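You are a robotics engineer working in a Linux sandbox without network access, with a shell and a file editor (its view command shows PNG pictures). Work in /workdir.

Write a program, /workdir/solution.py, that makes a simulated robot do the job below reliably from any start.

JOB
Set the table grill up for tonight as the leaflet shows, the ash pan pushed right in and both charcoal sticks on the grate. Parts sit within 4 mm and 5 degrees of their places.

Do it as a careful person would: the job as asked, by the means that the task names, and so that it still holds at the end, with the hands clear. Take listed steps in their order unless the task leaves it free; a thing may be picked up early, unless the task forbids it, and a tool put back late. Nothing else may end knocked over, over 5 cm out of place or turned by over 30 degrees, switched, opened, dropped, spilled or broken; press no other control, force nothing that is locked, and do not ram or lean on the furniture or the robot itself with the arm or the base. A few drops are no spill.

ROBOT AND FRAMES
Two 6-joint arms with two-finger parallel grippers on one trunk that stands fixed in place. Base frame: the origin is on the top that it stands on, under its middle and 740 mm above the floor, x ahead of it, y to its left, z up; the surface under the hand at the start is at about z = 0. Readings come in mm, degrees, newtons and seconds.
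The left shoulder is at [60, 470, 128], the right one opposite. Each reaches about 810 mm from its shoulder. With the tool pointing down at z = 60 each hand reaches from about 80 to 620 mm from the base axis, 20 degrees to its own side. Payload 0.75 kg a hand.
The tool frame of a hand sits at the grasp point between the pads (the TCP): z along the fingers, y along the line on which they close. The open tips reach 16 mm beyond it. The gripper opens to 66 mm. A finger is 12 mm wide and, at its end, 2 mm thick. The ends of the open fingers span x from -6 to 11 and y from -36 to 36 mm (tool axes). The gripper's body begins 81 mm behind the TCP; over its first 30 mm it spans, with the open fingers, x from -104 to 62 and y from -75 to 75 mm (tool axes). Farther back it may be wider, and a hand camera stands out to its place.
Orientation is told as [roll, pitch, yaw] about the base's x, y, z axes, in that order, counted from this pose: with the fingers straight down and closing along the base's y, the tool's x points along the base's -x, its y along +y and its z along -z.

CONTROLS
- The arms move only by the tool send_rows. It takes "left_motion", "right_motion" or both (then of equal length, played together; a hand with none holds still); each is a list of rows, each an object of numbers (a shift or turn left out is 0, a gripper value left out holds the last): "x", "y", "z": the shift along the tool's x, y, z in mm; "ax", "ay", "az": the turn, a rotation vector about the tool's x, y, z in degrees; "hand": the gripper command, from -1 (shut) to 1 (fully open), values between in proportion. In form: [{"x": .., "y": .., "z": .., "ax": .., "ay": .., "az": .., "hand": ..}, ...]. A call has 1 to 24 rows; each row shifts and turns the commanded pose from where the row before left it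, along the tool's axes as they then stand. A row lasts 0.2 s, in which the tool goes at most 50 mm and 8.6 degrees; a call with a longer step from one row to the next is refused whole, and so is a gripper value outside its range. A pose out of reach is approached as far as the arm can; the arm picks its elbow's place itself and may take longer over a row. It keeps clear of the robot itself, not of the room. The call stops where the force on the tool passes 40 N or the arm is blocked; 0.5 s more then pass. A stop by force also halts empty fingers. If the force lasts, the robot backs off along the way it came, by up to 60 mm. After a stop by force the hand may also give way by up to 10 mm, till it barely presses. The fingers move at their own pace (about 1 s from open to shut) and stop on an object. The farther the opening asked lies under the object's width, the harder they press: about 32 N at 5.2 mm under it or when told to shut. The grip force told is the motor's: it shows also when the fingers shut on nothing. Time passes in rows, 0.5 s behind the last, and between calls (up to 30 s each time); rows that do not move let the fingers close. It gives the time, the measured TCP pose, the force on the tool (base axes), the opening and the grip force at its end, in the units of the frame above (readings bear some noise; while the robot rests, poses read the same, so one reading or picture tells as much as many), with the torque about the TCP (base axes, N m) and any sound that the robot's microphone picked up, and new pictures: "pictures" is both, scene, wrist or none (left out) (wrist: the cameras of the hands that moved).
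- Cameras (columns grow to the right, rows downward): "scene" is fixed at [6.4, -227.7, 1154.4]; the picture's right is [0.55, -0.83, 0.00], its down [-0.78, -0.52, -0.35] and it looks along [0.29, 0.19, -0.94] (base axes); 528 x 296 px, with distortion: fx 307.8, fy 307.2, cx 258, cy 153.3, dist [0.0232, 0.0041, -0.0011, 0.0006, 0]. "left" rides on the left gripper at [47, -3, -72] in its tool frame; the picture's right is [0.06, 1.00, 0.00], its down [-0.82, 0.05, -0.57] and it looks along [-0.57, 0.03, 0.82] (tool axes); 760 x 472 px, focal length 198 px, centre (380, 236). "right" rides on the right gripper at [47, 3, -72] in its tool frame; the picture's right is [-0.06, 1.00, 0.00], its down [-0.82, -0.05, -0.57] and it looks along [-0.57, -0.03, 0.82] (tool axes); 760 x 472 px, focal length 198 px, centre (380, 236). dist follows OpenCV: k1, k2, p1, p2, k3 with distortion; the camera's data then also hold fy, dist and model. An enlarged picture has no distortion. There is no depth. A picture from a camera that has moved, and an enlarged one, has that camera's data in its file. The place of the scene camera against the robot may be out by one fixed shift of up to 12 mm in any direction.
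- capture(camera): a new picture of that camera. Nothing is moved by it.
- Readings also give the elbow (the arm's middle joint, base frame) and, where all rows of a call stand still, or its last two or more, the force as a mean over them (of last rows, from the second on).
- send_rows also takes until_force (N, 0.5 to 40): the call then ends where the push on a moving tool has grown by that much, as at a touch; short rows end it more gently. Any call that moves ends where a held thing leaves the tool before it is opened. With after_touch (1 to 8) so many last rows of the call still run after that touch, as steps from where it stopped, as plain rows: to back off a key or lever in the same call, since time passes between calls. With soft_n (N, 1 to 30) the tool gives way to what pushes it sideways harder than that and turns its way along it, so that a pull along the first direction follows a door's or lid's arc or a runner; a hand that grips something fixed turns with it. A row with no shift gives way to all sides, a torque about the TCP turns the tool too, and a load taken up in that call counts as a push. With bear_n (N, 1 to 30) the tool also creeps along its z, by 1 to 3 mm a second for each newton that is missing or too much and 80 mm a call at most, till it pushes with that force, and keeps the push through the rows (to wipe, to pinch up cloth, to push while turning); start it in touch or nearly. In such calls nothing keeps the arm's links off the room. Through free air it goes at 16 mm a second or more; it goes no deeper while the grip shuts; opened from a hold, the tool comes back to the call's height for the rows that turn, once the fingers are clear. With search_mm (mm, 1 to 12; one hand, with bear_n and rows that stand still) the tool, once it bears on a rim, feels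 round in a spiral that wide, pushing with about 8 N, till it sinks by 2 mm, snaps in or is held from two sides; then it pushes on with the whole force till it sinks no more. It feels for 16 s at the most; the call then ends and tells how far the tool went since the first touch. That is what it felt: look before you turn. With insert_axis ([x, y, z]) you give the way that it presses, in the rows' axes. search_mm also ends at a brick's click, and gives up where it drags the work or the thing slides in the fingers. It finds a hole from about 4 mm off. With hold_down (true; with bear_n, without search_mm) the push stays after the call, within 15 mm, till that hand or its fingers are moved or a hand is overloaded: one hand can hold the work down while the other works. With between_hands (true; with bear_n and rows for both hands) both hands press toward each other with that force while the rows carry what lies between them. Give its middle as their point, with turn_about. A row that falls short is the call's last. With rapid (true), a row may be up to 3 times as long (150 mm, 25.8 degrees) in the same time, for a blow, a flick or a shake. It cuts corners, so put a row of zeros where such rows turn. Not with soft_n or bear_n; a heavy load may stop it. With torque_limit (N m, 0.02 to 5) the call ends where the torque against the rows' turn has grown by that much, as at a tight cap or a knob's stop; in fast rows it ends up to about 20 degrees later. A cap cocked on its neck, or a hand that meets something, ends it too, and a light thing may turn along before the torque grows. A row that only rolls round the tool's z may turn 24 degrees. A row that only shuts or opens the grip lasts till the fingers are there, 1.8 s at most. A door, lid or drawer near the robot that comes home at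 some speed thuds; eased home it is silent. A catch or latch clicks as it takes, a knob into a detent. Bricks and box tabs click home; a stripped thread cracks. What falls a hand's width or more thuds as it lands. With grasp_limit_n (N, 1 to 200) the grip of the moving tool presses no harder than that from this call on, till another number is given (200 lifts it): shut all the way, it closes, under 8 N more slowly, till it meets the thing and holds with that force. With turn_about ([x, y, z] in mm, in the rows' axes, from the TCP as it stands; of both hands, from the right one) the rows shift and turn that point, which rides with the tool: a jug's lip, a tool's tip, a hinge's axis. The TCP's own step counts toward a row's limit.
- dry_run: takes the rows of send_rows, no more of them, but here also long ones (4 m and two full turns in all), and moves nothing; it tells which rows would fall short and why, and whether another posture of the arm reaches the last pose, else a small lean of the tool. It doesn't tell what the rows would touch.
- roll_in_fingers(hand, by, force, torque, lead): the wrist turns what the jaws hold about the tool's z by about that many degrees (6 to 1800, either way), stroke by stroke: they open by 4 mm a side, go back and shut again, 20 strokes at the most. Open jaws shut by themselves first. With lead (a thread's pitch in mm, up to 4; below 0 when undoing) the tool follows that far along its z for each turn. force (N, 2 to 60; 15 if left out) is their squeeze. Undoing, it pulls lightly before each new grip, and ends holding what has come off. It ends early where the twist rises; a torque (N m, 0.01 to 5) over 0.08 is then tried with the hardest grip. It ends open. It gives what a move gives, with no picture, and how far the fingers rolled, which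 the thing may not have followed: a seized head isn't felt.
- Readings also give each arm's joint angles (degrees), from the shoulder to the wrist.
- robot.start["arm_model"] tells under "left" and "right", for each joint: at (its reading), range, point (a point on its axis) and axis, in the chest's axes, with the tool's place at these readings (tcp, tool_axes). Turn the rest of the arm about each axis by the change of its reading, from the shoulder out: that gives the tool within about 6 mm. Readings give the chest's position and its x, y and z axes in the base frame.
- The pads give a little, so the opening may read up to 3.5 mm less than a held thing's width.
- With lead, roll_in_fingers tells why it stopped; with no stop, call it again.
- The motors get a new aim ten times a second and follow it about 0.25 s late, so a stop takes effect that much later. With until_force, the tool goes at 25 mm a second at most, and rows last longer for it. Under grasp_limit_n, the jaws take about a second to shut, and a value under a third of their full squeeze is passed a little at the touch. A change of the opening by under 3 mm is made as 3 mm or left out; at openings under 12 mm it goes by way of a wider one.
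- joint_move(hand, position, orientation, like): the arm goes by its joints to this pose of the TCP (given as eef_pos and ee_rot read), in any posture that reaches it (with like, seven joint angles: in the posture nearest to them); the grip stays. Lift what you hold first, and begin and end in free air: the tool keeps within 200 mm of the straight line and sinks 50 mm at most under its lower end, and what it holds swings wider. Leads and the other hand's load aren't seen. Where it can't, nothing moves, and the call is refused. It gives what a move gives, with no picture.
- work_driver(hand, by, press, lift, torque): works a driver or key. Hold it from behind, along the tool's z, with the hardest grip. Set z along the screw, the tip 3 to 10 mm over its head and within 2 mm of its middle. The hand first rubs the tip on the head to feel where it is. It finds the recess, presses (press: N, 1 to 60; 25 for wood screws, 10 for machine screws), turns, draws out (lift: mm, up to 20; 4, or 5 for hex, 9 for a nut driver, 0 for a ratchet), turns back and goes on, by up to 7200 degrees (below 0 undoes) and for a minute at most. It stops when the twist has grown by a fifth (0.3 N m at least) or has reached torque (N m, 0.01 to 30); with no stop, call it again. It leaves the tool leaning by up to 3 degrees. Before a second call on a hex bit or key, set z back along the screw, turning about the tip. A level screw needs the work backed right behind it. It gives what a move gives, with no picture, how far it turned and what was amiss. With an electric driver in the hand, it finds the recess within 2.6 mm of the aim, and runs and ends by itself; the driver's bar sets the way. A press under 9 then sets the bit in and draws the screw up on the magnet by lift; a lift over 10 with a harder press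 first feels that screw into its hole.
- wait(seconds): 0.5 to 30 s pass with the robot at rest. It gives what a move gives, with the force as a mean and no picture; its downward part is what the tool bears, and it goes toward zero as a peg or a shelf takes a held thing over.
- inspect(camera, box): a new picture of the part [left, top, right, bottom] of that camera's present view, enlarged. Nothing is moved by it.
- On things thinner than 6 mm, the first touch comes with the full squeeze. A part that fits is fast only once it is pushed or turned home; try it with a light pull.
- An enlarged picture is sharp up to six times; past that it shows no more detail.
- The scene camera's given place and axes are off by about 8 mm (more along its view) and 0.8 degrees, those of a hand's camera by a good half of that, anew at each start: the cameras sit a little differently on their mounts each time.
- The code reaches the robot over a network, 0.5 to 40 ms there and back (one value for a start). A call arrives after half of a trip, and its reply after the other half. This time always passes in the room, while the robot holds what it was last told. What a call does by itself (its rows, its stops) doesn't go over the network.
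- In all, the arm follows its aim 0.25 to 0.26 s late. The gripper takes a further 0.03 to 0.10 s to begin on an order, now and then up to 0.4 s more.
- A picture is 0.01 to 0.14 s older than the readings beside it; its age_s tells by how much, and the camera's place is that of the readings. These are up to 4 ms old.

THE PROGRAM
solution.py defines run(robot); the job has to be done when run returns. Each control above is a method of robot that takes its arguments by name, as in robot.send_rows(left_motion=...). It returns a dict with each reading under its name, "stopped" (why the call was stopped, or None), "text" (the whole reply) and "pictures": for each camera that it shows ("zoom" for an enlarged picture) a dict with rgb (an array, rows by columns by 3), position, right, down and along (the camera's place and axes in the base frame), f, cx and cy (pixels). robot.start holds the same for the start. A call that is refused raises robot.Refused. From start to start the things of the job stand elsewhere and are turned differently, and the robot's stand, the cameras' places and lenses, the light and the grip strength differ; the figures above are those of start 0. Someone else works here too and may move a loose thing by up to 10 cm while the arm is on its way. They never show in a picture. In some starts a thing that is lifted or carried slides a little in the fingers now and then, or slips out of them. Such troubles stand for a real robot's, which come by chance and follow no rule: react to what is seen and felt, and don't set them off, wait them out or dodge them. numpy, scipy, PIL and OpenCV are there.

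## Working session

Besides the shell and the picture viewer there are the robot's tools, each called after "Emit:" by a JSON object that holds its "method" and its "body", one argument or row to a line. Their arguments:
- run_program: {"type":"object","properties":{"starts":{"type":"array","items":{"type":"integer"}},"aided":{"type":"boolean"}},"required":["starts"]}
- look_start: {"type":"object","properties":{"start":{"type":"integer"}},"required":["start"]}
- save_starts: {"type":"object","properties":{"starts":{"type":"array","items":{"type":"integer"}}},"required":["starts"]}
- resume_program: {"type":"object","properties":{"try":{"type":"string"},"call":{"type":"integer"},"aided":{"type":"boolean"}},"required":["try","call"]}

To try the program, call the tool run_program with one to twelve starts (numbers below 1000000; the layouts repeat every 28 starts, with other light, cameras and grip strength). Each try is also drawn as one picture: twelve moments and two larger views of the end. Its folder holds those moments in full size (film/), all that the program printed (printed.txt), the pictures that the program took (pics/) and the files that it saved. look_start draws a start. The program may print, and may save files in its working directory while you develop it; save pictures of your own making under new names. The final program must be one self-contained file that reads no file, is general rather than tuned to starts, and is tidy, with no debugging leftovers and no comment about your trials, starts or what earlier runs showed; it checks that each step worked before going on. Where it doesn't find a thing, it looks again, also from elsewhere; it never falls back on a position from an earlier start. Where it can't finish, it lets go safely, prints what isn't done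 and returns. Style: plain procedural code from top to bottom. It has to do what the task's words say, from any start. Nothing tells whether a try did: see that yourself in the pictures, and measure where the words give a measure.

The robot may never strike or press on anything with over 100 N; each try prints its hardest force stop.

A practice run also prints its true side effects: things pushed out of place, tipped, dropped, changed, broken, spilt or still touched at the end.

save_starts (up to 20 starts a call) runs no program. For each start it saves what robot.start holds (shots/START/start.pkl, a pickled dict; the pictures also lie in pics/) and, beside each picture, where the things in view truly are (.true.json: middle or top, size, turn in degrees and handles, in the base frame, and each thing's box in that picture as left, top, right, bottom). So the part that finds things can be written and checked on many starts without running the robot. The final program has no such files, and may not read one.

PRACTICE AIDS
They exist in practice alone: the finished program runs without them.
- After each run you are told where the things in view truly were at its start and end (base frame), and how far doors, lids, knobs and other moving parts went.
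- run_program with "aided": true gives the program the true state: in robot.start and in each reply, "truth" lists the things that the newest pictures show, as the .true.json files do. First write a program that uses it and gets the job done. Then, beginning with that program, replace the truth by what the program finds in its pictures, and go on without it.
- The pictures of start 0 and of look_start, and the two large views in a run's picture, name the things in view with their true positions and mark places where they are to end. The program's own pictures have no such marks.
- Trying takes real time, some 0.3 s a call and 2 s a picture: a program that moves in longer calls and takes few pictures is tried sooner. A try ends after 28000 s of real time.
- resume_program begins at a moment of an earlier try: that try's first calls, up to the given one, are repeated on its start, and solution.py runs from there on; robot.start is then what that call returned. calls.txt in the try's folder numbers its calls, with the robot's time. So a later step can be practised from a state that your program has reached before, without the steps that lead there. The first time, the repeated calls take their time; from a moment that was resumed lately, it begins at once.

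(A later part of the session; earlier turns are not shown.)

```bash
cd /workdir; cat src/40_room* src/50_motion* src/60_look*
```

```text
# ---------------------------------------------------------------- what is where, and what is in the way

ROBOT = {}   # "link": the robot's controls
ARMS = {}    # hand -> its posture, calibration, last command and load
WHERE = {}   # name of a thing -> its pose
MOUNTED = []   # the parts that sit in or on the body


def kind_of(name):
    return name.split()[0]


def model_of(name):
    return MODELS[kind_of(name)]


def tool_of(hand):
    return tool_at(hand, ARMS[hand]["q"])


def camera_of(hand):
    return tool_of(hand) @ ARMS[hand]["mount"]


def gap(first, A, second, B, enough=60):
    """How far two shells at A and B are apart at least; beyond `enough` it is only estimated."""
    relative = inv(A) @ B
    rough = np.linalg.norm(apply(relative, second["middle"]) - first["middle"]) - first["radius"] - second["radius"]
    if rough > enough:
        return rough
    return min(heights(first["planes"], apply(relative, second["points"])).max(0).min(),
               heights(second["planes"], apply(inv(relative), first["points"])).max(0).min())


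def hand_shells(T, width):
    return [(PALM, T)] + [(FINGERS[side], T @ shift(y=side * width / 2)) for side in (-1, 1)]


def link_shells(hand, q):
    frames = joint_frames(hand, q)
    return [(UPPER_LINK, frames[1]), (FORE_LINK, frames[2])]


def arm_shells(hand):
    arm = ARMS[hand]
    return link_shells(hand, arm["q"]) + hand_shells(tool_of(hand), arm["width"])


def fixtures():
    return [(STAND, np.eye(4))] + [(ARM_BASE, pose(shoulder(hand) * (1, 1, 0))) for hand in HANDS]


def obstacles(layout, without=()):
    return fixtures() + [(model_of(name), T) for name, T in layout.items() if name not in without]


def load_of(hand):
    arm = ARMS[hand]
    return (model_of(arm["holds"]), arm["grasp"]) if arm["holds"] else None


def around(hand):
    """Everything that an arm must keep clear of."""
    return obstacles(WHERE, [ARMS[hand]["holds"]]) + arm_shells(OTHER[hand])


def clearance(shells, others, enough=60):
    return min([enough] + [gap(first, A, second, B, enough) for first, A in shells for second, B in others])


def wall_gap(shells):
    """How far shells keep from where walls may stand: behind the leaflet and at the table's ends."""
    points = np.vstack([apply(T, first["points"]) for first, T in shells])
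    back = WHERE["leaflet"][0, 3] + 95 if "leaflet" in WHERE else 660
    return min(back - points[:, 0].max(), 790 - np.abs(points[:, 1]).max())


def height_of(shells):
    return min(apply(T, first["points"])[:, 2].min() for first, T in shells)


def room_for(hand, q, width, others, load=None, enough=60):
    """The least gap between the arm in posture q, with its load (model, grasp), and everything else.
    The lowest 50 mm over the table count as taken, since a thing may have been moved there."""
    T, links = tool_at(hand, q), link_shells(hand, q)
    moving = hand_shells(T, width) + ([(load[0], T @ inv(load[1]))] if load else [])
    return min(clearance(moving, others + links[:1], enough), clearance(links[1:], others, enough),
               wall_gap(moving + links) + 10, max(height_of(moving) - 50, 0.3 * height_of(moving)))


def joint_path(start, end, pace=1.0):
    """Postures from start to end, one for each row, easing in and out."""
    count = int(np.ceil(np.abs((end - start) / (3.2, 3.2, 4.5, 6, 6, 7)).max() / pace)) + 1
    times = np.cumsum([0.4] + [1] * (count - 1) + [0.6, 0.25])
    return list(start + np.outer(times / times[-1], end - start))


def line_path(hand, start, end, step=12.0):
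    """Postures along the straight line between two tool poses, or None if it leaves the reach."""
    whole = step_between(start, end)
    count = int(np.ceil(max(np.linalg.norm(whole[:3]) / step, np.linalg.norm(whole[3:]) / 4, 1)))
    path = [posture(hand, nudge(start, whole * (k + 1) / count)) for k in range(count)]
    return None if any(q is None for q in path) or np.abs(np.diff(path + path[-1:], axis=0)).max() > 40 else path


def route(hand, start, goal, width, others, load=None, margin=22):
    """Corner postures of a free way between two postures."""
    ends = [(tool_at(hand, q), room_for(hand, q, width, others, load, margin)) for q in (start, goal)]

    def free(a, b):
        path = joint_path(a, b, 0.7)
        for k in RNG.permutation(len(path)):
            T = tool_at(hand, path[k])
            needed = min([margin] + [room - 1.5 + 0.2 * apart(T, end)[0] for end, room in ends])
            if room_for(hand, path[k], width, others, load, margin) < needed:
                return False
        return True

    def raised(q, by, inward):
        T = tool_at(hand, q)
        return posture(hand, shift(*(unit(shoulder(hand) - T[:3, 3])[:2] * inward), by) @ T)

    if free(start, goal):
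        return [goal]
    lifts = [(by, inward) for by in (30, 70, 120, 180, 250) for inward in (0, 40, 100)]
    sides = [[q] + [up for lift in lifts for up in [raised(q, *lift)] if up is not None and free(q, up)] for q in (start, goal)]
    pairs = sorted(itertools.product(*sides), key=lambda pair: tool_at(hand, pair[0])[2, 3] + tool_at(hand, pair[1])[2, 3])
    for a, b in pairs[1:]:
        if free(a, b):
            return [q for q in (a, b) if q is not start and q is not goal] + [goal]
    for _ in range(60):
        a, b = (side[RNG.integers(len(side))] for side in sides)
        between = np.clip((a + b) / 2 + RNG.normal(size=6) * (15, 12, 12, 10, 15, 40) - (0, 20, 0, 0, 0, 0), LOWEST, HIGHEST)
        if free(a, between) and free(between, b):
            return [a, between, b, goal]
    raise Trouble(f"no free way for the {hand} arm")


# ---------------------------------------------------------------- moving

def read_tool(reply, hand):
    return pose(reply[hand + "_eef_pos"], Rotation.from_euler("xyz", reply[hand + "_ee_rot"], degrees=True).as_matrix()) @ DOWN


def note(reply):
    """Takes over a reply's readings; the pose and the joint angles make up for each other's rounding."""
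    for hand, arm in ARMS.items():
        joints = np.delete(reply[hand + "_joint angles"], 2)
        J = jacobian(hand, joints)
        arm["read"] = joints + np.linalg.solve(J.T @ J + np.eye(6), J.T @ step_between(tool_at(hand, joints), read_tool(reply, hand)))
        arm["q"] = arm["read"] + arm["offsets"]
        arm["width"], arm["force"] = reply[hand + "_gripper_width"], np.array(reply[hand + "_ft_force"])
        if arm["holds"]:
            WHERE[arm["holds"]] = tool_of(hand) @ inv(arm["grasp"])
    return reply


def wake(robot):
    ROBOT["link"] = robot
    WHERE.clear()
    for hand in HANDS:
        ARMS[hand] = {"offsets": np.zeros(6), "mount": camera_mount(hand), "holds": None, "grasp": None,
                      "learnt": np.zeros((3, 6)), "command": None}
    note(robot.start)


def take_command(hand):
    """Makes the commanded pose known, by commanding the posture that the arm is in."""
    arm = ARMS[hand]
    q = arm["read"] + lead(hand, arm["read"], np.zeros(6, int))
    arm["command"] = tool_at(hand, q)
    angles = Rotation.from_matrix((arm["command"] @ DOWN)[:3, :3]).as_euler("xyz", degrees=True)
    note(ROBOT["link"].joint_move(hand=hand, position=arm["command"][:3, 3].tolist(), orientation=angles.tolist(),
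                                  like=np.insert(q, 2, 0).tolist()))


def lead(hand, q, way):
    """How far the command must lead each joint, against its load and, in the way it goes, its friction."""
    out = np.linalg.norm((joint_frames(hand, q)[3][:3, 3] - shoulder(hand))[:2])
    load = np.array([0, -0.0024 * out, -0.4, 0, -0.05, 0])
    friction = np.array([0.15, 0.1 + 0.0015 * out, 0.35, 0.18, 0.2, 0.22])
    return load + way * friction + ARMS[hand]["learnt"][way, range(6)]


def send(hand, aims, width=None, **options):
    """Commands the tool through the poses `aims`, a row each unless a step is too long for one."""
    arm, rows = ARMS[hand], []
    for aim in aims:
        whole, start = step_between(arm["command"], aim), arm["command"]
        count = int(max(np.linalg.norm(whole[:3]) / 48, np.linalg.norm(whole[3:]) / 8.3)) + 1
        for k in range(count):
            following = nudge(start, whole * (k + 1) / count)
            rows.append(dict(zip(("x", "y", "z", "ax", "ay", "az"), step_between(np.eye(4), inv(arm["command"]) @ following).tolist())))
            arm["command"] = following
    if width is not None:
        rows[0]["hand"] = float(np.clip(width / 33 - 1, -1, 1))
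    for first in range(0, len(rows), 24):
        reply = note(ROBOT["link"].send_rows(**{hand + "_motion": rows[first:first + 24]}, **options))
        if reply["stopped"]:
            arm["command"] = read_tool(reply, hand)
            raise Trouble(f"the {hand} arm was {reply['stopped']}")
    return reply


def drive(hand, path, width=None, free=True):
    """Goes through the postures of a path. In free air, what the joints fall short by is learnt."""
    arm = ARMS[hand]
    wanted = [arm["read"]] + [q - arm["offsets"] for q in path]
    aims = []
    for k, q in enumerate(wanted[1:], 1):
        change = q - wanted[max(k - 3, 0)]
        way = (np.sign(change) * (np.abs(change) > (0.03, 0.08, 0.08, 0.06, 0.06, 0.08))).astype(int)
        aims.append(tool_at(hand, q + lead(hand, q, way)))
    send(hand, aims, width)
    if free:
        learnt = arm["learnt"]
        learnt[way, range(6)] += 0.5 * np.clip(wanted[-1] - arm["read"], -0.4, 0.4) * (way != 0)
        learnt[0] = (learnt[1] + learnt[-1]) / 2
        np.clip(learnt, -0.8, 0.8, out=learnt)


def travel(hand, goal, width=None):
    """Takes the arm to a posture by a free way."""
    arm = ARMS[hand]
    corners = [arm["q"]] + route(hand, arm["q"], goal, max(arm["width"], width or 0), around(hand), load_of(hand))
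    drive(hand, [q for a, b in zip(corners, corners[1:]) for q in joint_path(a, b)], width)


def glide(hand, T, step=12.0, width=None, free=True):
    """Takes the tool to T in a straight line, `step` mm a row."""
    path = line_path(hand, tool_of(hand), T, step)
    if path is None:
        raise Trouble(f"out of the {hand} arm's reach")
    drive(hand, path, width, free)


def settle(hand, T, sideways=1.0, upright=1.5, yaw=0.6, tries=6):
    """Corrects the tool's pose in free air till it is within the given limits of T."""
    for _ in range(tries):
        miss = step_between(tool_of(hand), T)
        if np.linalg.norm(miss[:2]) < sideways and abs(miss[2]) < upright and abs(miss[5]) < yaw and np.linalg.norm(miss[3:5]) < 0.7:
            return True
        glide(hand, T)
    return False


def set_jaws(hand, width, **options):
    send(hand, [ARMS[hand]["command"]], width, **options)


# ---------------------------------------------------------------- looking

def aim_view(view):
    """Sets a view's camera pose and screens from the readings at which it was taken."""
    hand = view["hand"]
    q = {h: view["read"][h] + ARMS[h]["offsets"] for h in HANDS}
    tool, other = tool_at(hand, q[hand]), OTHER[hand]
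    shells = fixtures() + link_shells(hand, q[hand])[:1] + link_shells(other, q[other]) + hand_shells(tool_at(other, q[other]), 66)
    view["camera"] = tool @ ARMS[hand]["mount"]
    view["screens"] = finger_screens(tool, view["width"]) + [(s["planes"], T) for s, T in shells]
    return view


def look(hand):
    """A picture from a hand's camera."""
    picture = send(hand, [ARMS[hand]["command"]], pictures="wrist")["pictures"][hand]
    view = new_view(picture, None)
    view.update(hand=hand, read={h: ARMS[h]["read"] for h in HANDS}, width=ARMS[hand]["width"])
    return aim_view(view)


def viewpoint(hand, target, distance, lowest=0, unlike=()):
    """A free posture from which the camera looks down at a point; with `unlike`, one far from those postures."""
    arm, options = ARMS[hand], []
    for _ in range(1200):
        way, slant, roll, farther = RNG.uniform((-180, 0, -180, 0), (180, 65, 180, 1))
        sight = arm["mount"][:3, 3] + distance * (1 + 1.2 * farther ** 3) * unit(np.array([-0.22, 0, 1]))
        T = pose(target) @ turn(2, way) @ turn(1, slant) @ turn(2, roll) @ DOWN @ pose(-sight)
        q = posture(hand, T)
        if q is not None and T[2, 3] > lowest and 25 < q[2] < 160 and q[4] < 118:
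            novelty = min([np.linalg.norm((q - other) * (1, 1, 1, 1.5, 1, 0.4)) for other in unlike], default=0)
            options.append((slant + 150 * farther ** 3 + 0.06 * np.abs(q - arm["q"]).sum() - novelty, q))
    for _, q in sorted(options, key=lambda option: option[0]):
        if room_for(hand, q, 66, around(hand), load_of(hand), 30) > 28:
            return q
    raise Trouble(f"no place for the {hand} camera to look from")


def parking(hand):
    return posture(hand, shift(250, 500 * SIDE[hand], 330) @ DOWN)


def park(hand):
    travel(hand, parking(hand))


def calibrate(sightings):
    """Finds each joint's fixed error, and each camera's small one, from (view, name, fit) of things on the table."""
    names = sorted({name for _, name, _ in sightings})
    mounts = {hand: ARMS[hand]["fitted mount"] for hand in HANDS}
    expected = np.array([1.5, 0.8, 0.8, 3, 2, 3, 0.8, 0.8, 1.5, 0.3, 0.3, 0.3])
    floor = np.diag([0.6, 0.6, 0.6, 0.15, 0.15, 0.15]) ** 2
    seen = [(view, names.index(name), inv(view["camera"]) @ fit["pose"], np.linalg.inv(np.linalg.cholesky(4 * fit["covariance"] + floor)))
            for view, name, fit in sightings]

    def unpack(x):
        errors = dict(zip(HANDS, x[:24].reshape(2, 12) * expected))
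        return ({hand: (errors[hand][:6], mounts[hand] @ nudge(np.eye(4), errors[hand][6:])) for hand in HANDS},
                [flat(nudge(WHERE[name], (dx, dy, 0, 0, 0, dyaw))) for name, (dx, dy, dyaw) in zip(names, x[24:].reshape(-1, 3))])

    def misses(x, scale):
        arms, places = unpack(x)
        cameras = {id(view): tool_at(hand, view["read"][hand] + arms[hand][0]) @ arms[hand][1]
                   for view in {id(s[0]): s[0] for s in seen}.values() for hand in [view["hand"]]}
        found = np.array([weight @ step_between(cameras[id(view)] @ relative, places[k]) for view, k, relative, weight in seen])
        size = (found ** 2).sum(1, keepdims=True) / scale ** 2 + 1e-9
        return np.r_[(found * np.sqrt(np.log1p(size) / size)).ravel(), x[:24]]

    x = np.zeros(24 + 3 * len(names))
    for scale in (15, 3):
        x = least_squares(misses, x, args=(scale,), max_nfev=12, ftol=1e-3).x
    arms, places = unpack(x)
    for hand in HANDS:
        ARMS[hand]["offsets"], ARMS[hand]["mount"] = arms[hand]
        ARMS[hand]["q"] = ARMS[hand]["read"] + ARMS[hand]["offsets"]
    WHERE.update(zip(names, places))
```

```bash
cd /workdir; cat src/70_survey* src/75_plan*
```

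```text
# ---------------------------------------------------------------- finding the things

PARTS = ("pan", "grate", "stick 1", "stick 2", "rail 1", "rail 2", "guard", "rack")
TABLE = (-150, 786, -720, 768)


def screened(views, name):
    """The views, knowing which other things may hide the named one."""
    others = [(model_of(other)["planes"], T) for other, T in WHERE.items() if other != name and other != "rack"]
    return [dict(view, screens=view["screens"] + others) for view in views]


def clearest(views, thing, T, count):
    """Those views that show most of a thing at T, and largest."""
    def worth(view):
        seen = apply(inv(view["camera"]) @ T, visible_edges(view, thing, T)[:, :3])
        return (1 / seen[:, 2]).sum()
    return sorted(views, key=worth, reverse=True)[:count]


def find_body(views):
    """Where the body stands and which way round, from views whose poses are still some degrees off."""
    body, area, fits = MODELS["body"], (-48, 768, -504, 504), []
    for view in views:
        for _, T in proposals("body", table_map([view], area, RIM)[0], area, np.eye(4), RIM, 2):
            fit = locate(body, [view], T, spread(T, 2, 1.5, view["camera"]) + spread(T, (6, 6, 10), (2.5, 2.5, 3)))
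            if fit["match"] > 0.75 and fit["count"] > 300:
                fits.append(flat(fit["pose"]))
    if not fits:
        raise Trouble("the grill's body was not found")
    return min(fits, key=lambda T: sum(min(apart(T, other)[0], 80) for other in fits))


def sightings_of(name, views, shifts, turns):
    T, thing = WHERE[name], model_of(name)
    fits = [(view, name, locate(thing, [view], T, spread(T, shifts, turns, view["camera"])))
            for view in screened(views, name) if len(visible_edges(view, thing, T)) > 0.12 * len(thing["edges"])]
    return [(view, name, fit) for view, name, fit in fits if fit["match"] > 0.62]


def calibrate_on_body(views):
    for shifts, turns in ((7, 2.8), (2, 0.6)):
        sightings = sightings_of("body", views, shifts, turns)
        if any(sum(view["hand"] == hand for view, _, _ in sightings) < 3 for hand in HANDS):
            raise Trouble("the grill's body was not seen often enough")
        both = [sum(refine(MODELS["body"], [view], T, T, spread(T, 1, 0.3))["match"] for view, _, fit in sightings
                    for T in [fit["pose"] @ turn(2, angle)]) for angle in (0, 180)]
        calibrate(sightings)
        WHERE["body"] = WHERE["body"] @ turn(2, 180 * np.argmax(both))
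        for view in views:
            aim_view(view)


def find_leaflet(views):
    """The leaflet stands somewhere along the back of the table and faces the robot."""
    leaflet, views, fits = MODELS["leaflet"], screened(views, "leaflet"), []
    for y in range(-600, 721, 110):
        T = on_table(630, y, -90)
        T = locate(leaflet, clearest(views, leaflet, T, 4), T, spread(T, (45, 50, 0.1), (0.05, 0.05, 5)))["pose"]
        fits.append(refine(leaflet, views, T, T, spread(T, (4, 4, 0.1), (0.05, 0.05, 2))))
    best = max(fits, key=lambda fit: (fit["match"] - 0.4) * fit["count"])
    if best["match"] < 0.58:
        raise Trouble("the leaflet was not found")
    return flat(best["pose"])


def candidates(name, views, area, rest=np.eye(4), count=6):
    """Poses at which a part may lie on the table, with their merits, the best first."""
    kind, thing, views, found = kind_of(name), model_of(name), screened(views, name), []
    for score, T in proposals(kind, table_map(views, area, LEVELS[kind])[0], area, rest, LEVELS[kind], count):
        fit = locate(thing, clearest(views, thing, T, 4), T, spread(T, (4, 4, 0.3), (0.1, 0.1, 5 if kind == "stick" else 3)))
        if clearance([(thing, fit["pose"])], [(model_of(other), place) for other, place in WHERE.items() if other != name]) > -4:
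            found.append((score + fit["match"] * min(1, fit["count"] / 40), fit["pose"]))
    return sorted(found, key=lambda pair: -pair[0])


def scan(hand, target, distance, lowest, unlike=()):
    travel(hand, viewpoint(hand, target, distance, lowest, unlike), 66)
    return look(hand)


def survey():
    """Looks the table over with both hands, calibrates them on the grill's body and finds everything."""
    views = []
    for hand in HANDS:
        take_command(hand)
    for hand in HANDS:
        park(hand)
    for hand in HANDS:
        arm = ARMS[hand]
        views += [scan(hand, (x, y * SIDE[hand], 0), 460, 310) for x, y in ((380, 480), (600, 250), (100, 230), (380, 20))]
        arm["mount"] = arm["fitted mount"] = fit_mount(hand, views[-4:])
        park(hand)
    WHERE["body"] = find_body([aim_view(view) for view in views])
    for hand in HANDS:
        used = []
        for _ in range(3):
            views.append(scan(hand, WHERE["body"][:3, 3] + (0, 0, 70), 350, 300, used))
            used.append(ARMS[hand]["q"])
        park(hand)
    calibrate_on_body(views)
    WHERE["leaflet"] = find_leaflet(views)
    for name in ("pan", "grate", "rack", "rail 1", "rail 2", "stick 1", "stick 2", "guard"):
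        WHERE[name] = candidates(name, views, TABLE)[0][1]
# ---------------------------------------------------------------- planning how to move a part

PAD = shift(2, 0, 10)   # the middle of the pads' working ends, in the tool frame


def new_grip(at, tips, closing, tilts, lean, jaws, cost=0):
    """A way to hold a thing: where the pads go, how low their tips reach, the direction in which they close, how the
    tool may tilt about that direction and lean across it, and the openings for coming, holding and leaving."""
    return dict(zip(("open", "shut", "free"), jaws), at=at, tips=tips, closing=closing, tilts=tilts, lean=lean, cost=cost)


GRIPS = {
    "pan": [new_grip((0, -64), 8, 90, range(-65, 26, 10), 10, (34, 14, 26))]
    + [new_grip((x, 0), 7, 90, (-30, -15, 0, 15, 30), 0, (24, 1, 16), 2) for x in (-49, 49)],
    "grate": [new_grip((0, 0), 18, 90, range(-40, 41, 10), 20, (30, 8, 22))],
    "stick": [new_grip((0, 0), 9, 90, range(-40, 41, 10), 20, (54, 36, 44))],
    "rail": [new_grip((0, 0), 2, 0, range(-45, 46, 15), 30, (26, 14, 20))],
    "guard": [new_grip((0, 28.6), 36, 0, range(-45, 46, 15), 30, (30, 3, 16))],
    "rack": [new_grip((0, -6), 10, 90, range(-30, 31, 10), 0, (32, 27, 32))],
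}
SEATS = {   # where each kind of part belongs, in the body's frame
    "pan": [shift(0, -29.5, SLOT_FLOOR)], "grate": [shift(z=LEDGE)], "stick": [shift(x, 0, LEDGE + 7.4) for x in (-56, 56)],
    "rail": [shift(0, y, NOTCH_FLOOR) for y in (37, -37)], "guard": [shift(0, 43.4, RIM)], "rack": [shift(z=116.5)],
}
WAYS_IN = {   # the shifts from its seat through which a part is brought in
    "pan": [(0, -142, 3.5), (0, -124, 3.5), (0, -60, 3.5)], "grate": [(0, 0, 90), (0, 0, 72), (0, 0, 8)],
    "stick": [(0, 0, 78), (0, 0, 12)], "rail": [(0, 0, 32), (0, 0, 11)], "guard": [(0, 0, 42), (0, 0, 23)], "rack": [(0, 0, 45), (0, 0, 19)],
}
WAY_DOWN = np.array([shift(z=z) for z in (55, 8, 0)])
HAND_OVER = 3.0   # what it costs to set a part down and take it again


def grasp_pose(grip, tilt, flip, lean=0):
    """The tool's pose in the frame of the thing that it takes."""
    t, a = np.radians([abs(tilt), abs(lean)])
    dip = (6 * np.cos(t) + 5 * np.sin(t)) * np.cos(a)
    height = max(grip["tips"] + dip, 0.5 + dip + (grip["open"] / 2 + 2) * np.sin(a))
    return shift(*grip["at"], height) @ turn(2, grip["closing"]) @ turn(0, lean) @ turn(1, tilt) @ turn(2, flip) @ DOWN @ inv(PAD)


@functools.cache
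def grasps_of(kind, most_lean):
    """Each grasp has the tool's pose on the resting part ("taking") and once the jaws have squared the part ("held")."""
    return [dict(grip, hand=hand, cost=grip["cost"] + (tilt / 35) ** 2 + (lean / 10) ** 2,
                 taking=grasp_pose(grip, tilt, flip, lean), held=grasp_pose(grip, tilt, flip))
            for hand in HANDS for grip in GRIPS[kind] for tilt in grip["tilts"] for flip in (0, 180)
            for lean in range(-30, 31, 5) if abs(lean) <= min(most_lean, grip["lean"])]


def twins(kind, T):
    """The poses in which a part looks and fits the same."""
    return [T @ turn(2, angle) for angle in range(0, 360, TURNS.get(kind, 360))]


def ways_in(kind, seats):
    """The poses, in the body's frame, through which a part may get to one of the seats."""
    return np.array([[shift(*step) @ twin for step in WAYS_IN[kind]] + [twin] for seat in seats for twin in twins(kind, seat)])


def way_to_grasp(T, back=60):
    """The tool's poses on its way to a grasp at T: it comes from above and along its fingers."""
    away = unit((0, 0, 1) - T[..., :3, 2])
    way = np.repeat(T[..., None, :, :], 3, -3)
    way[..., :3, 3] += np.array([back, back / 2, 0])[:, None] * away[..., None, :]
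    return way


def hand_clear(tools, width, others, fingers, palm):
    return all(clearance(shells[:1], others, palm) >= palm and clearance(shells[1:], others, fingers) >= fingers
               and height_of(shells[:1]) > palm for T in tools[::-1] for shells in [hand_shells(T, width)])


def arm_clear(hand, tools, others):
    for q, reached, T in zip(*postures(hand, tools), tools):
        shells, links = hand_shells(T, 66), link_shells(hand, q)
        if not reached or clearance(links[1:], others, 12) < 12 or clearance(shells, links[:1], 8) < 8 or wall_gap(shells + links) < 0:
            return False
    return True


def can_pick(name, grasp, T, layout):
    others, tools = obstacles(layout, [name]), way_to_grasp(T @ grasp["taking"])
    return hand_clear(tools, grasp["open"], others, 2.5, 8) and arm_clear(grasp["hand"], tools, others)


def can_put(name, grasp, way, layout, touching):
    """Whether a held part can go along a way, coming near only the things in `touching`, and the hand can leave it there."""
    others, tools = obstacles(layout, [name]), np.vstack([way @ grasp["held"], way_to_grasp(way[-1] @ grasp["held"], 30)[:2]])
    part = [(model_of(name), T) for T in way]
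    return (hand_clear(tools, grasp["free"], others, 0.5, 6) and arm_clear(grasp["hand"], tools, others)
            and clearance(part, obstacles(layout, [name] + touching), 6) >= 6 and wall_gap(part) > 15)


def pick_options(name, T, most_lean):
    """The grasps within reach for a part at T, the cheapest first."""
    options = [dict(grasp, cost=grasp["cost"] + strain(grasp["hand"], way_to_grasp(T @ grasp["taking"])))
               for grasp in grasps_of(kind_of(name), most_lean)]
    return sorted((grasp for grasp in options if np.isfinite(grasp["cost"])), key=lambda grasp: grasp["cost"])


def direct_move(name, ways, layout, touching):
    """The best grasp, with its way, that takes a part along one of the ways in one go; or None."""
    plans = [dict(grasp, cost=grasp["cost"] + extra, way=way) for grasp in pick_options(name, layout[name], 10)
             for way, extra in zip(ways, strain(grasp["hand"], ways @ grasp["held"])) if np.isfinite(extra)]
    return next((plan for plan in sorted(plans, key=lambda plan: plan["cost"])
                 if can_pick(name, plan, layout[name], layout) and can_put(name, plan, plan["way"], layout, touching)), None)


def move_aside(name, ways, layout, body, keep_out):
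    """A grasp and a way that set a part down on a free spot, if possible one from which it can go along one of the
    ways once the body stands at `body`; or None."""
    later = {"body": body, "leaflet": layout["leaflet"]}
    firsts = []
    for grasp in pick_options(name, layout[name], 30):
        known = any(grasp["hand"] == other["hand"] and np.allclose(grasp["held"], other["held"]) for other in firsts)
        if not known and can_pick(name, grasp, layout[name], layout):
            firsts.append(grasp)
    seconds = [grasp for grasp in grasps_of(kind_of(name), 0) if any(
        can_put(name, grasp, way, later, ["body"]) for way in ways[np.isfinite(strain(grasp["hand"], ways @ grasp["held"]))])]
    if not firsts:
        return None
    spots = np.array([on_table(*row) for row in RNG.uniform((40, -600, -180), (600, 500, 180), (9000, 3))])
    spots = spots[is_free(model_of(name), spots, obstacles(layout, [name]) + keep_out, 18)]
    there = np.array([grasp["cost"] + strain(grasp["hand"], spots[:, None] @ (WAY_DOWN @ grasp["held"])) for grasp in firsts])
    onward = np.array([grasp["cost"] + strain(grasp["hand"], way_to_grasp(spots @ grasp["held"])) for grasp in seconds]
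                      + [12 + np.linalg.norm(spots[:, :2, 3] - body[:2, 3], axis=1) / 50])
    costs = there.min(0) + onward.min(0) + np.linalg.norm(spots[:, :3, 3] - layout[name][:3, 3], axis=1) / 400
    for k in np.argsort(costs)[:np.isfinite(costs).sum()]:
        way = spots[k] @ WAY_DOWN
        if wall_gap([(model_of(name), spots[k])]) > 50 and (onward[:, k].min() >= 12 or any(
                can_pick(name, grasp, spots[k], {**layout, **later}) for grasp, cost in zip(seconds, onward[:, k]) if cost < 12)):
            for n in np.argsort(there[:, k])[:np.isfinite(there[:, k]).sum()]:
                if can_put(name, firsts[n], way, layout, []):
                    return dict(firsts[n], way=way)
    return None


def is_free(thing, spots, others, margin):
    """On which of many spots a thing keeps a margin from all others, as seen from above."""
    low, cell = np.array([-400, -1000]), 4
    plan = np.full((500, 350), 255, np.uint8)
    for other, T in others:
        points = apply(T, other["points"])
        cv2.fillConvexPoly(plan, cv2.convexHull(((points[points[:, 2] < 200, :2] - low) / cell).astype(np.int32)), 0)
    room = cv2.distanceTransform(plan, cv2.DIST_L2, 3) * cell
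    outline = np.unique(np.round(thing["points"][:, :2] / 10), axis=0) * 10
    cells = ((outline @ spots[:, :2, :2].transpose(0, 2, 1) + spots[:, None, :2, 3] - low) / cell).astype(int)
    return room[cells[..., 1], cells[..., 0]].min(1) > margin
```

```bash
cd /workdir; cat src/77_tow* src/80_handle* src/90_run*; cat dev/pl2.py; cat dev/exp5.py
```

```text
# ---------------------------------------------------------------- planning how to slide the body

GYRATION = 115.0   # how far from its middle the body's feet rub, on the whole
WALL_GRIPS = [new_grip(at, RIM - 26, closing, (0, -20, 20, -40, 40), 0, (50, 22, 50))
              for at, closing in [((x, 0), 90) for x in (-114, 114)] + [((x, y), 0) for x in (-70, 0, 70) for y in (-64, 64)]]


def drift(at, heading, length):
    """How the body moves, in its own frame, when a point of it is drawn by `length` with a pull toward `heading`."""
    pull = np.array([np.cos(np.radians(heading)), np.sin(np.radians(heading))])
    spin = (at[0] * pull[1] - at[1] * pull[0]) / GYRATION ** 2 + 1e-9
    time = length / np.linalg.norm(pull + spin * np.array([-at[1], at[0]]))
    pivot = shift(-pull[1] / spin, pull[0] / spin)
    return pivot @ turn(2, np.degrees(spin * time)) @ inv(pivot)


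STROKES = [(np.array([drift(grip["at"], heading, part * length) for part in np.linspace(0, 1, 6)]),
            np.array([grasp_pose(grip, tilt, flip) for tilt in grip["tilts"] for flip in (0, 180)]))
           for grip in WALL_GRIPS for heading in range(0, 360, 20) for length in (30, 60, 100, 140)]
STROKE_ENDS = np.array([path[-1] for path, _ in STROKES])


def remoteness(A, B):
    """How far the body has to slide between two poses, on the whole; A may be an array."""
    angle = np.arctan2(A[..., 1, 0] * B[0, 0] - A[..., 0, 0] * B[1, 0], A[..., 0, 0] * B[0, 0] + A[..., 1, 0] * B[1, 0])
    return np.hypot(np.linalg.norm(A[..., :2, 3] - B[:2, 3], axis=-1), GYRATION * angle)


def next_stroke(B, goal, layout):
    """The pull that takes the body from B nearest to the goal: hand, grasp and the body's poses."""
    fixed = obstacles({"leaflet": layout["leaflet"]})
    left = remoteness(B @ STROKE_ENDS, goal)
    for k in np.argsort(left)[:(left < remoteness(B, goal) - 8).sum()]:
        path, grasps = B @ STROKES[k][0], STROKES[k][1]
        ways = np.concatenate([way_to_grasp(path[0] @ grasps), path[1:] @ grasps[:, None], way_to_grasp(path[-1] @ grasps, 40)[:, :1]], 1)
        options = sorted((cost + 0.15 * (n // 2), hand, n) for hand in HANDS for n, cost in enumerate(strain(hand, ways)) if cost < 2)
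        bodies = [(MODELS["body"], T) for T in path[1:]]
        if options and clearance(bodies, fixed, 25) >= 25 and wall_gap(bodies) > 25:
            for _, hand, n in options:
                if hand_clear(ways[n], 50, fixed, 15, 15) and arm_clear(hand, ways[n], fixed):
                    return {"hand": hand, "grasp": grasps[n], "path": path}
    return None


def usual_seat(name):
    return SEATS[kind_of(name)][name.endswith("2")]


@functools.cache
def seatings(name):
    """The grasps, with ways in the body's frame, by which a part gets to its seat past the parts before it."""
    kind, before = kind_of(name), PARTS[:PARTS.index(name)]
    others = [(MODELS["body"], np.eye(4))] + [(model_of(other), usual_seat(other)) for other in before]
    return [dict(grasp, way=way) for grasp in grasps_of(kind, 0) for way in ways_in(kind, [usual_seat(name)])
            if hand_clear(way @ grasp["held"], grasp["free"], others, 0.5, 6)]


def effort(bodies, layout, names):
    """For each of the body's poses, what it would cost to put the named parts in."""
    total = np.zeros(len(bodies))
    for name in names:
        open_ones = np.isfinite(total)
        total[open_ones] += np.min([plan["cost"] + min(strain(plan["hand"], way_to_grasp(layout[name] @ plan["held"])), HAND_OVER)
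                                    + strain(plan["hand"], bodies[open_ones, None] @ (plan["way"] @ plan["held"])[[0, -1]])
                                    for plan in seatings(name)], 0)
    return total


def workable(B, layout, names):
    """Whether the named parts can be put in with the body at B, once loose things are out of the way."""
    bare = {"body": B, "leaflet": layout["leaflet"]}
    return all(any(np.isfinite(strain(plan["hand"], B @ plan["way"] @ plan["held"])) and can_put(name, plan, B @ plan["way"], bare, ["body"])
                   for plan in seatings(name)) for name in names)


def pan_lane(B):
    return [(MODELS["pan"], B @ shift(0, y, 3.5) @ usual_seat("pan")) for y in (-165, -80)]


def in_the_way(path, layout, names):
    """The loose parts that the body would brush on a path, or hem in at its end."""
    bodies, later = [(MODELS["body"], B) for B in path], dict(layout, body=path[-1])
    return [name for name in names for part in [[(model_of(name), layout[name])]]
            if clearance(part, bodies, 14) < 14 or clearance(part, bodies[-1:], 70) < 70
            and not any(can_pick(name, grasp, layout[name], later) for grasp in pick_options(name, layout[name], 10))]


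def tow_path(B, goal, layout):
    """The body's poses on its way to a goal, or None if it cannot be drawn there."""
    path = [B]
    while remoteness(path[-1], goal) > 15:
        stroke = next_stroke(path[-1], goal, layout)
        if stroke is None or len(path) > 40:
            return None
        path += list(stroke["path"][1:])
    return path


def plan_tow(layout, names):
    """A path for the body to a pose near by at which the named parts can be put in."""
    B = layout["body"]
    goals = np.array([on_table(x, y, yaw) for x in range(180, 500, 30) for y in range(-200, 221, 30) for yaw in range(0, 360, 15)])
    costs, plans = effort(goals, layout, names) + remoteness(goals, B) / 25, []
    for k in np.argsort(costs)[:np.isfinite(costs).sum()]:
        if len(plans) < 5 and all(remoteness(goals[k], plan[1][-1]) > 45 for plan in plans):
            near = goals[k] @ np.array([on_table(x, y, yaw) for x, y, yaw in itertools.product((-10, 10), (-10, 10), (-4, 4))])
            if clearance([(MODELS["body"], goals[k])], obstacles({"leaflet": layout["leaflet"]}), 30) >= 30 \
                    and np.isfinite(effort(near, layout, names)).all() and workable(goals[k], layout, names):
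                path = tow_path(B, goals[k], layout)
                if path is not None:
                    plans.append((costs[k] + HAND_OVER * len(in_the_way(path, layout, names)), path + [goals[k]]))
    if not plans:
        raise Trouble("there is no place to slide the body to")
    return min(plans, key=lambda plan: plan[0])[1]
# ---------------------------------------------------------------- handling the parts

def set_place(name, T):
    """Notes where a thing is; what is mounted goes with the body."""
    if name == "body":
        for other in MOUNTED:
            WHERE[other] = T @ inv(WHERE["body"]) @ WHERE[other]
    WHERE[name] = T


def observe(view, name, doubt):
    """Corrects a resting thing's pose from a view; False if it is not about there."""
    T, thing = WHERE[name], model_of(name)
    fit = locate(thing, screened([view], name), T, spread(T, (doubt, doubt, 2), (0.5, 0.5, doubt * 50 / thing["radius"])))
    log("observe", name, fit, T, view)  #dev
    if fit["match"] < 0.5 or fit["count"] < 15:
        return False
    set_place(name, fit["pose"])
    return True


def observe_load(view):
    """Corrects, from a hand's own view, how its load sits in the fingers."""
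    arm, tool = ARMS[view["hand"]], tool_of(view["hand"])
    name = arm["holds"]
    T, thing, views = WHERE[name], model_of(name), screened([view], name)
    fits = [locate(thing, views, T, spread(T, shifts, turns, tool @ PAD)) for shifts, turns in (((1.5, 0.7, 1.5), (2, 3, 1.5)), ((7, 1, 7), (6, 12, 3)))]
    fit = fits[int(fits[1]["match"] > fits[0]["match"] + 0.08)]
    log("load", name, fit, T, view)  #dev
    if fit["match"] < 0.4:
        raise Trouble(f"the {name} is not in the {view['hand']} hand as it should be")
    arm["grasp"], WHERE[name] = inv(fit["pose"]) @ tool, fit["pose"]


def take_turn(hand):
    if np.abs(ARMS[OTHER[hand]]["q"] - parking(OTHER[hand])).max() > 8:
        park(OTHER[hand])


def go_to(hand, T, width=None):
    q = posture(hand, T)
    if q is None:
        raise Trouble(f"out of the {hand} arm's reach")
    travel(hand, q, width)


def pick(name, plan):
    hand, taking = plan["hand"], plan["taking"]
    arm, hover = ARMS[hand], way_to_grasp(WHERE[name] @ taking)[0]
    take_turn(hand)
    go_to(hand, hover, 66 if hand_clear([hover], 66, obstacles(WHERE), 10, 0) else plan["open"])
    for stage, doubt in ((1, 6), (2, 2)):
        if not observe(look(hand), name, doubt):
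            raise Trouble(f"the {name} is not where it was")
        aim = way_to_grasp(WHERE[name] @ taking)[1]
        if stage == 1:
            glide(hand, aim, 8, plan["open"])
    settle(hand, aim, 1.2, 3, 1.0, 3)
    glide(hand, WHERE[name] @ taking, 5, free=False)
    log("at grasp", name, step_between(WHERE[name] @ taking, tool_of(hand)))  #dev
    if not observe(look(hand), name, 2):
        raise Trouble(f"the {name} is not where it was")
    miss = step_between(taking, inv(WHERE[name]) @ tool_of(hand))[:3]
    set_jaws(hand, 0)
    log("shut", name, miss, arm["width"])  #dev
    if abs(arm["width"] - plan["shut"]) > 5:
        raise Trouble(f"the {name} was not gripped")
    closing = plan["held"][:3, 1]
    arm["holds"], arm["grasp"] = name, pose(miss - closing * (closing @ miss)) @ plan["held"]
    for height, step in ((10, 4), (45, 10)):
        glide(hand, shift(z=height) @ tool_of(hand), step, free=False)
    observe_load(look(hand))


def put(name, plan, on_body):
    """Takes the held part along the plan's way, which lies in the body's frame if `on_body`, and lets it go."""
    hand = plan["hand"]
    arm, way = ARMS[hand], inv(WHERE["body"]) @ plan["way"] if on_body else plan["way"]

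    def aim(k):
        return (WHERE["body"] if on_body else np.eye(4)) @ way[k] @ arm["grasp"]

    def look_again(doubt):
        view = look(hand)
        observe_load(view)
        if on_body and not observe(view, "body", doubt):
            raise Trouble("the grill's body is not where it was")
        log("miss", name, step_between(inv(WHERE["body"]) @ WHERE[name], way[-1]) if on_body else 0)  #dev

    go_to(hand, aim(0))
    look_again(5)
    glide(hand, aim(1), 6)
    if on_body:
        look_again(1.5)
        settle(hand, aim(1), 0.6, 1.5, 0.25, 8)
        log("settled", name, step_between(aim(1), tool_of(hand)))  #dev
    for k in range(2, len(way) - 1):
        glide(hand, aim(k), 6, free=False)
    glide(hand, shift(z=-2) @ aim(-1), 3, free=False)
    log("down", name, step_between(aim(-1), tool_of(hand)), arm["force"])  #dev
    if on_body:
        look_again(1.5)
    set_jaws(hand, plan["free"])
    arm["holds"] = None
    for T, step in zip(way_to_grasp(tool_of(hand), 40)[1::-1], (5, 10)):
        glide(hand, T, step, free=False)
    view = look(hand)
    if on_body:
        observe(view, "body", 1.5)
    observe(view, name, 2)
    log("left", name, step_between(inv(WHERE["body"]) @ WHERE[name], way[-1]) if on_body else 0)  #dev
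# ---------------------------------------------------------------- the job

def free_seats(kind):
    return [seat for seat in SEATS[kind] if all(apart(WHERE["body"] @ seat, WHERE[name])[0] > 20 for name in MOUNTED if kind_of(name) == kind)]


def mount(name):
    kind = kind_of(name)
    for _ in range(4):
        ways = WHERE["body"] @ ways_in(kind, free_seats(kind))
        plan = direct_move(name, ways, WHERE, ["body"] + MOUNTED)
        on_body = plan is not None
        plan = plan or move_aside(name, ways, WHERE, WHERE["body"], [])
        log("plan", name, plan["hand"], on_body, plan["taking"][:3, 2])  #dev
        pick(name, plan)
        put(name, plan, on_body)
        if on_body:
            MOUNTED.append(name)
            return


def run(robot):
    wake(robot)
    survey()
    for name in PARTS:
        mount(name)
    for hand in HANDS:
        park(hand)
from dv import *
def fmt(B): return '(%d,%d,%d)'%(B[0,3],B[1,3],yaw_of(B))
def lean(p): return np.degrees(np.arcsin(abs(p['taking'][2,1])))
for st in map(int,sys.argv[1:]):
    L=layout_of(st); WHERE.clear(); WHERE.update(L); MOUNTED.clear(); t0=time.time(); s=fmt(L['body'])
    try:
        if not workable(WHERE['body'],WHERE,PARTS):
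            path=plan_tow(WHERE,PARTS); s+=' tow%d %s %.0fs'%((len(path)-2)//5,fmt(path[-1]),time.time()-t0)
            for name in in_the_way(path,WHERE,PARTS):
                k=kind_of(name)
                p=move_aside(name,path[-1]@ways_in(k,SEATS[k]),WHERE,path[-1],[(MODELS['body'],B) for B in path]+pan_lane(path[-1]))
                s+=' <%s:%s>'%(k[:3],p['hand'][0] if p else 'FAIL')
                if p: WHERE[name]=p['way'][-1]
            WHERE['body']=path[-1]
        B=WHERE['body']
        for name in PARTS[1:]:
            k=kind_of(name)
            if clearance([(model_of(name),WHERE[name])],pan_lane(B),7)<7:
                p=move_aside(name,B@ways_in(k,SEATS[k]),WHERE,B,pan_lane(B)); s+=' (%s:%s)'%(k[:3],p['hand'][0] if p else 'FAIL')
                if p: WHERE[name]=p['way'][-1]
        for name in PARTS:
            k=kind_of(name); seats=[S for S in SEATS[k] if all(apart(B@S,WHERE[m])[0]>20 for m in MOUNTED if kind_of(m)==k)]
            ways=B@ways_in(k,seats); s+=' %s:'%k[:3]
            for leg in range(4):
                p=direct_move(name,ways,WHERE,['body']+MOUNTED)
                if p: s+=p['hand'][0]; WHERE[name]=p['way'][-1]; break
                p=move_aside(name,ways,WHERE,B,pan_lane(B) if name=='pan' and 0 else [])
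                if not p: s+='FAIL'; break
                s+=p['hand'][0].upper()+('%d'%round(lean(p)) if lean(p)>1 else ''); WHERE[name]=p['way'][-1]
            else: s+='FAIL'
            MOUNTED.append(name)
    except Trouble as t: s+=' '+str(t)
    print(st,s,'%.0fs'%(time.time()-t0),flush=True)
def run(robot):
    np.set_printoptions(precision=1,suppress=True,linewidth=170)
    wake(robot)
    def truth(r):
        for t in r['truth']:
            if 'body' in t['name']: WHERE['body']=on_table(*t['centre'][:2],t['yaw'])
            if 'leaflet' in t['name']: WHERE['leaflet']=on_table(*t['centre'][:2],t['yaw'])
    truth(robot.start)
    for h in HANDS: take_command(h)
    for h in HANDS: park(h)
    truth(robot.capture(camera='scene'))
    goal=on_table(290,-10,100)
    for k in range(5):
        s=next_stroke(WHERE['body'],goal,WHERE)
        if s is None: break
        h=s['hand']; way=way_to_grasp(s['path'][0]@s['grasp'])
        travel(h,posture(h,way[0]),60); glide(h,way[2],8); set_jaws(h,0); print('w',ARMS[h]['width'],h,s['grasp'][:3,3])
        try:
            for B in s['path'][1:]:
                glide(h,B@s['grasp'],6,free=False); print('   ',step_between(B@s['grasp'],tool_of(h)),ARMS[h]['force'])
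        except Trouble as t: print(t)
        glide(h,tool_of(h),free=False)
        set_jaws(h,60); glide(h,way_to_grasp(tool_of(h))[0]); truth(robot.capture(camera='scene'))
        print('moved',step_between(s['path'][0],WHERE['body'])[[0,1,5]],'meant',step_between(s['path'][0],s['path'][-1])[[0,1,5]])
        park(h)
```

```bash
cd /workdir; ls runs | tail -5; ls runs/020*; ls dev; cat dev/dv.py; cat dev/show.py
```

```text
016_start39
017_start48
018_start48
019_start48
020_start48
calls.txt
film
film.png
fits.pkl
log.txt
pics
printed.txt
solution.py
base.py
body.pkl
cal1.py
cal2.py
cal3.py
cal_008_start11.pkl
cal_008_start5.pkl
dr1.py
dr2.py
dv.py
exp1.py
exp2.py
exp3.py
exp4.py
exp5.py
exp6.py
harness.py
kin0.py
lf.py
m_body.py
m_fing.py
m_grate.py
m_guard.py
m_pan.py
m_rack.py
mont.py
pl1.py
pl2.py
show.py
sol.py
sv1.pkl
sv1.py
sv2.py
sv3.py
sv4.py
sv5.py
sv6.py
sv7.py
sv8.py
vis0.py
from sol import *
import pickle,json,time,sys
np.set_printoptions(precision=2,suppress=True,linewidth=170)
def unpack(p):
    if p is None: return None
    p=dict(p); p['rgb']=cv2.imdecode(p['rgb'],1); return p
def read_pose(r,h): return pose(r[h+'_eef_pos'],Rotation.from_euler('xyz',r[h+'_ee_rot'],degrees=True).as_matrix())@DOWN
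def draw(view,items,sc=1,im=None):
    if im is None: im=cv2.resize(np.clip(view['image'],0,255).astype('u1')[:,:,::-1],None,fx=sc,fy=sc,interpolation=cv2.INTER_CUBIC)
    for it in items:
        th,T=it[:2]; col=it[2] if len(it)>2 else (0,255,0)
        e=visible_edges(view,th,T)
        for u in (project(view,apply(inv(view['camera'])@T,e[:,:3]))+.5)*sc: cv2.rectangle(im,(int(u[0]),int(u[1])),(int(u[0])+(sc>1),int(u[1])+1),col,-1)
    return im
def tile(ims,cols,out='/tmp/m.png',sc=1):
    ims=[cv2.resize(i,None,fx=sc,fy=sc,interpolation=cv2.INTER_AREA) for i in ims] if sc!=1 else ims
    h=max(i.shape[0] for i in ims);w=max(i.shape[1] for i in ims); M=np.zeros(((len(ims)+cols-1)//cols*h,cols*w,3),np.uint8)
    for k,i in enumerate(ims): M[k//cols*h:][:i.shape[0],k%cols*w:][:,:i.shape[1]]=i
    cv2.imwrite(out,M)
KIND={'table grill body':'body','ash pan':'pan','fire grate':'grate','charcoal stick':'stick','steel rail':'rail','wind guard':'guard','grill rack':'rack','leaflet':'leaflet'}
def true_pose(t):
    T=on_table(*t['centre'][:2],t['yaw'])
    return T@shift(y=34) if t['name']=='grill rack' else T
def load_survey(run):
    truth,V=pickle.load(open(f'/workdir/runs/{run}/survey.pkl','rb'))
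    WHERE.clear()
    for h in HANDS: ARMS[h]=dict(offsets=np.zeros(6),mount=camera_mount(h),holds=None,read=V[0]['read'][h],width=66)
    views=[]
    for v in V:
        w=new_view(unpack(v['picture']),None); w.update(hand=v['hand'],read=v['read'],width=v['width'],tag=v.get('tag')); views.append(w)
    for h in HANDS: ARMS[h]['mount']=ARMS[h]['fitted mount']=fit_mount(h,[v for v in views if v['hand']==h][:4])
    for v in views: aim_view(v)
    T={}
    for t in truth:
        k=KIND[t['name']]; P=true_pose(t)
        if any(kind_of(n)==k and apart(P,Q)[0]<8 for n,Q in T.items()): continue
        T[k if k not in('stick','rail') else k+' %d'%(1+sum(kind_of(n)==k for n in T))]=P
    return T,views
def calibrated(run):
    T,views=load_survey(run); _,W,A=pickle.load(open('/workdir/dev/sv1.pkl','rb'))[run]
    WHERE.update(W); ARMS.update(A)
    for v in views: aim_view(v)
    return T,views
def layout_of(start):
    import glob
    T={}
    for st in (start%28,start%28+28):
      for p in sorted(glob.glob(f'/workdir/shots/{st}/**/*.true.json',recursive=True)):
        d=json.load(open(p)); d=d if isinstance(d,list) else d.get('things',d.get('truth'))
        for t in d:
            if t['name'] not in KIND: continue
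            k=KIND[t['name']]; P=true_pose(t)
            if any(kind_of(n)==k and apart(P,Q)[0]<8 for n,Q in T.items()): continue
            T[k if k not in('stick','rail') else k+' %d'%(1+sum(kind_of(n)==k for n in T))]=P
    if 'leaflet' not in T: T['leaflet']=on_table(680,T['body'][1,3]+400,-90)
    return T
def fits_of(run):
    import glob
    out=[]; f=open(glob.glob(f'/workdir/runs/{run}*/fits.pkl')[0],'rb'); pics={}
    while True:
        try: r=pickle.load(f)
        except EOFError: return out
        if r['rgb'] is not None: pics[r['id']]=r['rgb']
        r['rgb']=pics[r['id']]; out.append(r)
def view_of(r,screens=True):
    v=new_view(dict(rgb=cv2.imdecode(r['rgb'],1),f=r['f'],cx=r['centre'][0]+.5,cy=r['centre'][1]+.5),r['camera'],finger_screens(r['tool'],r['width']))
    v.update(hand=r['hand'],width=r['width']); WHERE.clear(); WHERE.update(r['where'])
    return screened([v],r['name'])[0] if screens else v
# show.py RUN id id ... : overlays (green fit, red prior)
from dv import *
F=fits_of(sys.argv[1]); ims=[]; crop=[a for a in sys.argv[2:] if ',' in a]
for i in [int(a) for a in sys.argv[2:] if ',' not in a]:
    im=None; sc=2 if crop else 1
    for r in F:
        if r['id']==i:
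            v=view_of(r); im=draw(v,[(model_of(r['name']),r['fit']['pose'],(0,255,0) if r['name']!='body' else (255,0,255))],sc,im)
    if crop: l,t,rr,b=map(int,crop[0].split(',')); im=im[2*t:2*b,2*l:2*rr].copy()
    cv2.putText(im,str(i),(5,20),0,.7,(0,255,255),2); ims.append(im)
tile(ims,min(len(ims),3 if len(ims)!=4 else 2),sc=.85 if len(ims)>2 and len(ims)!=4 and not crop else 1)
```

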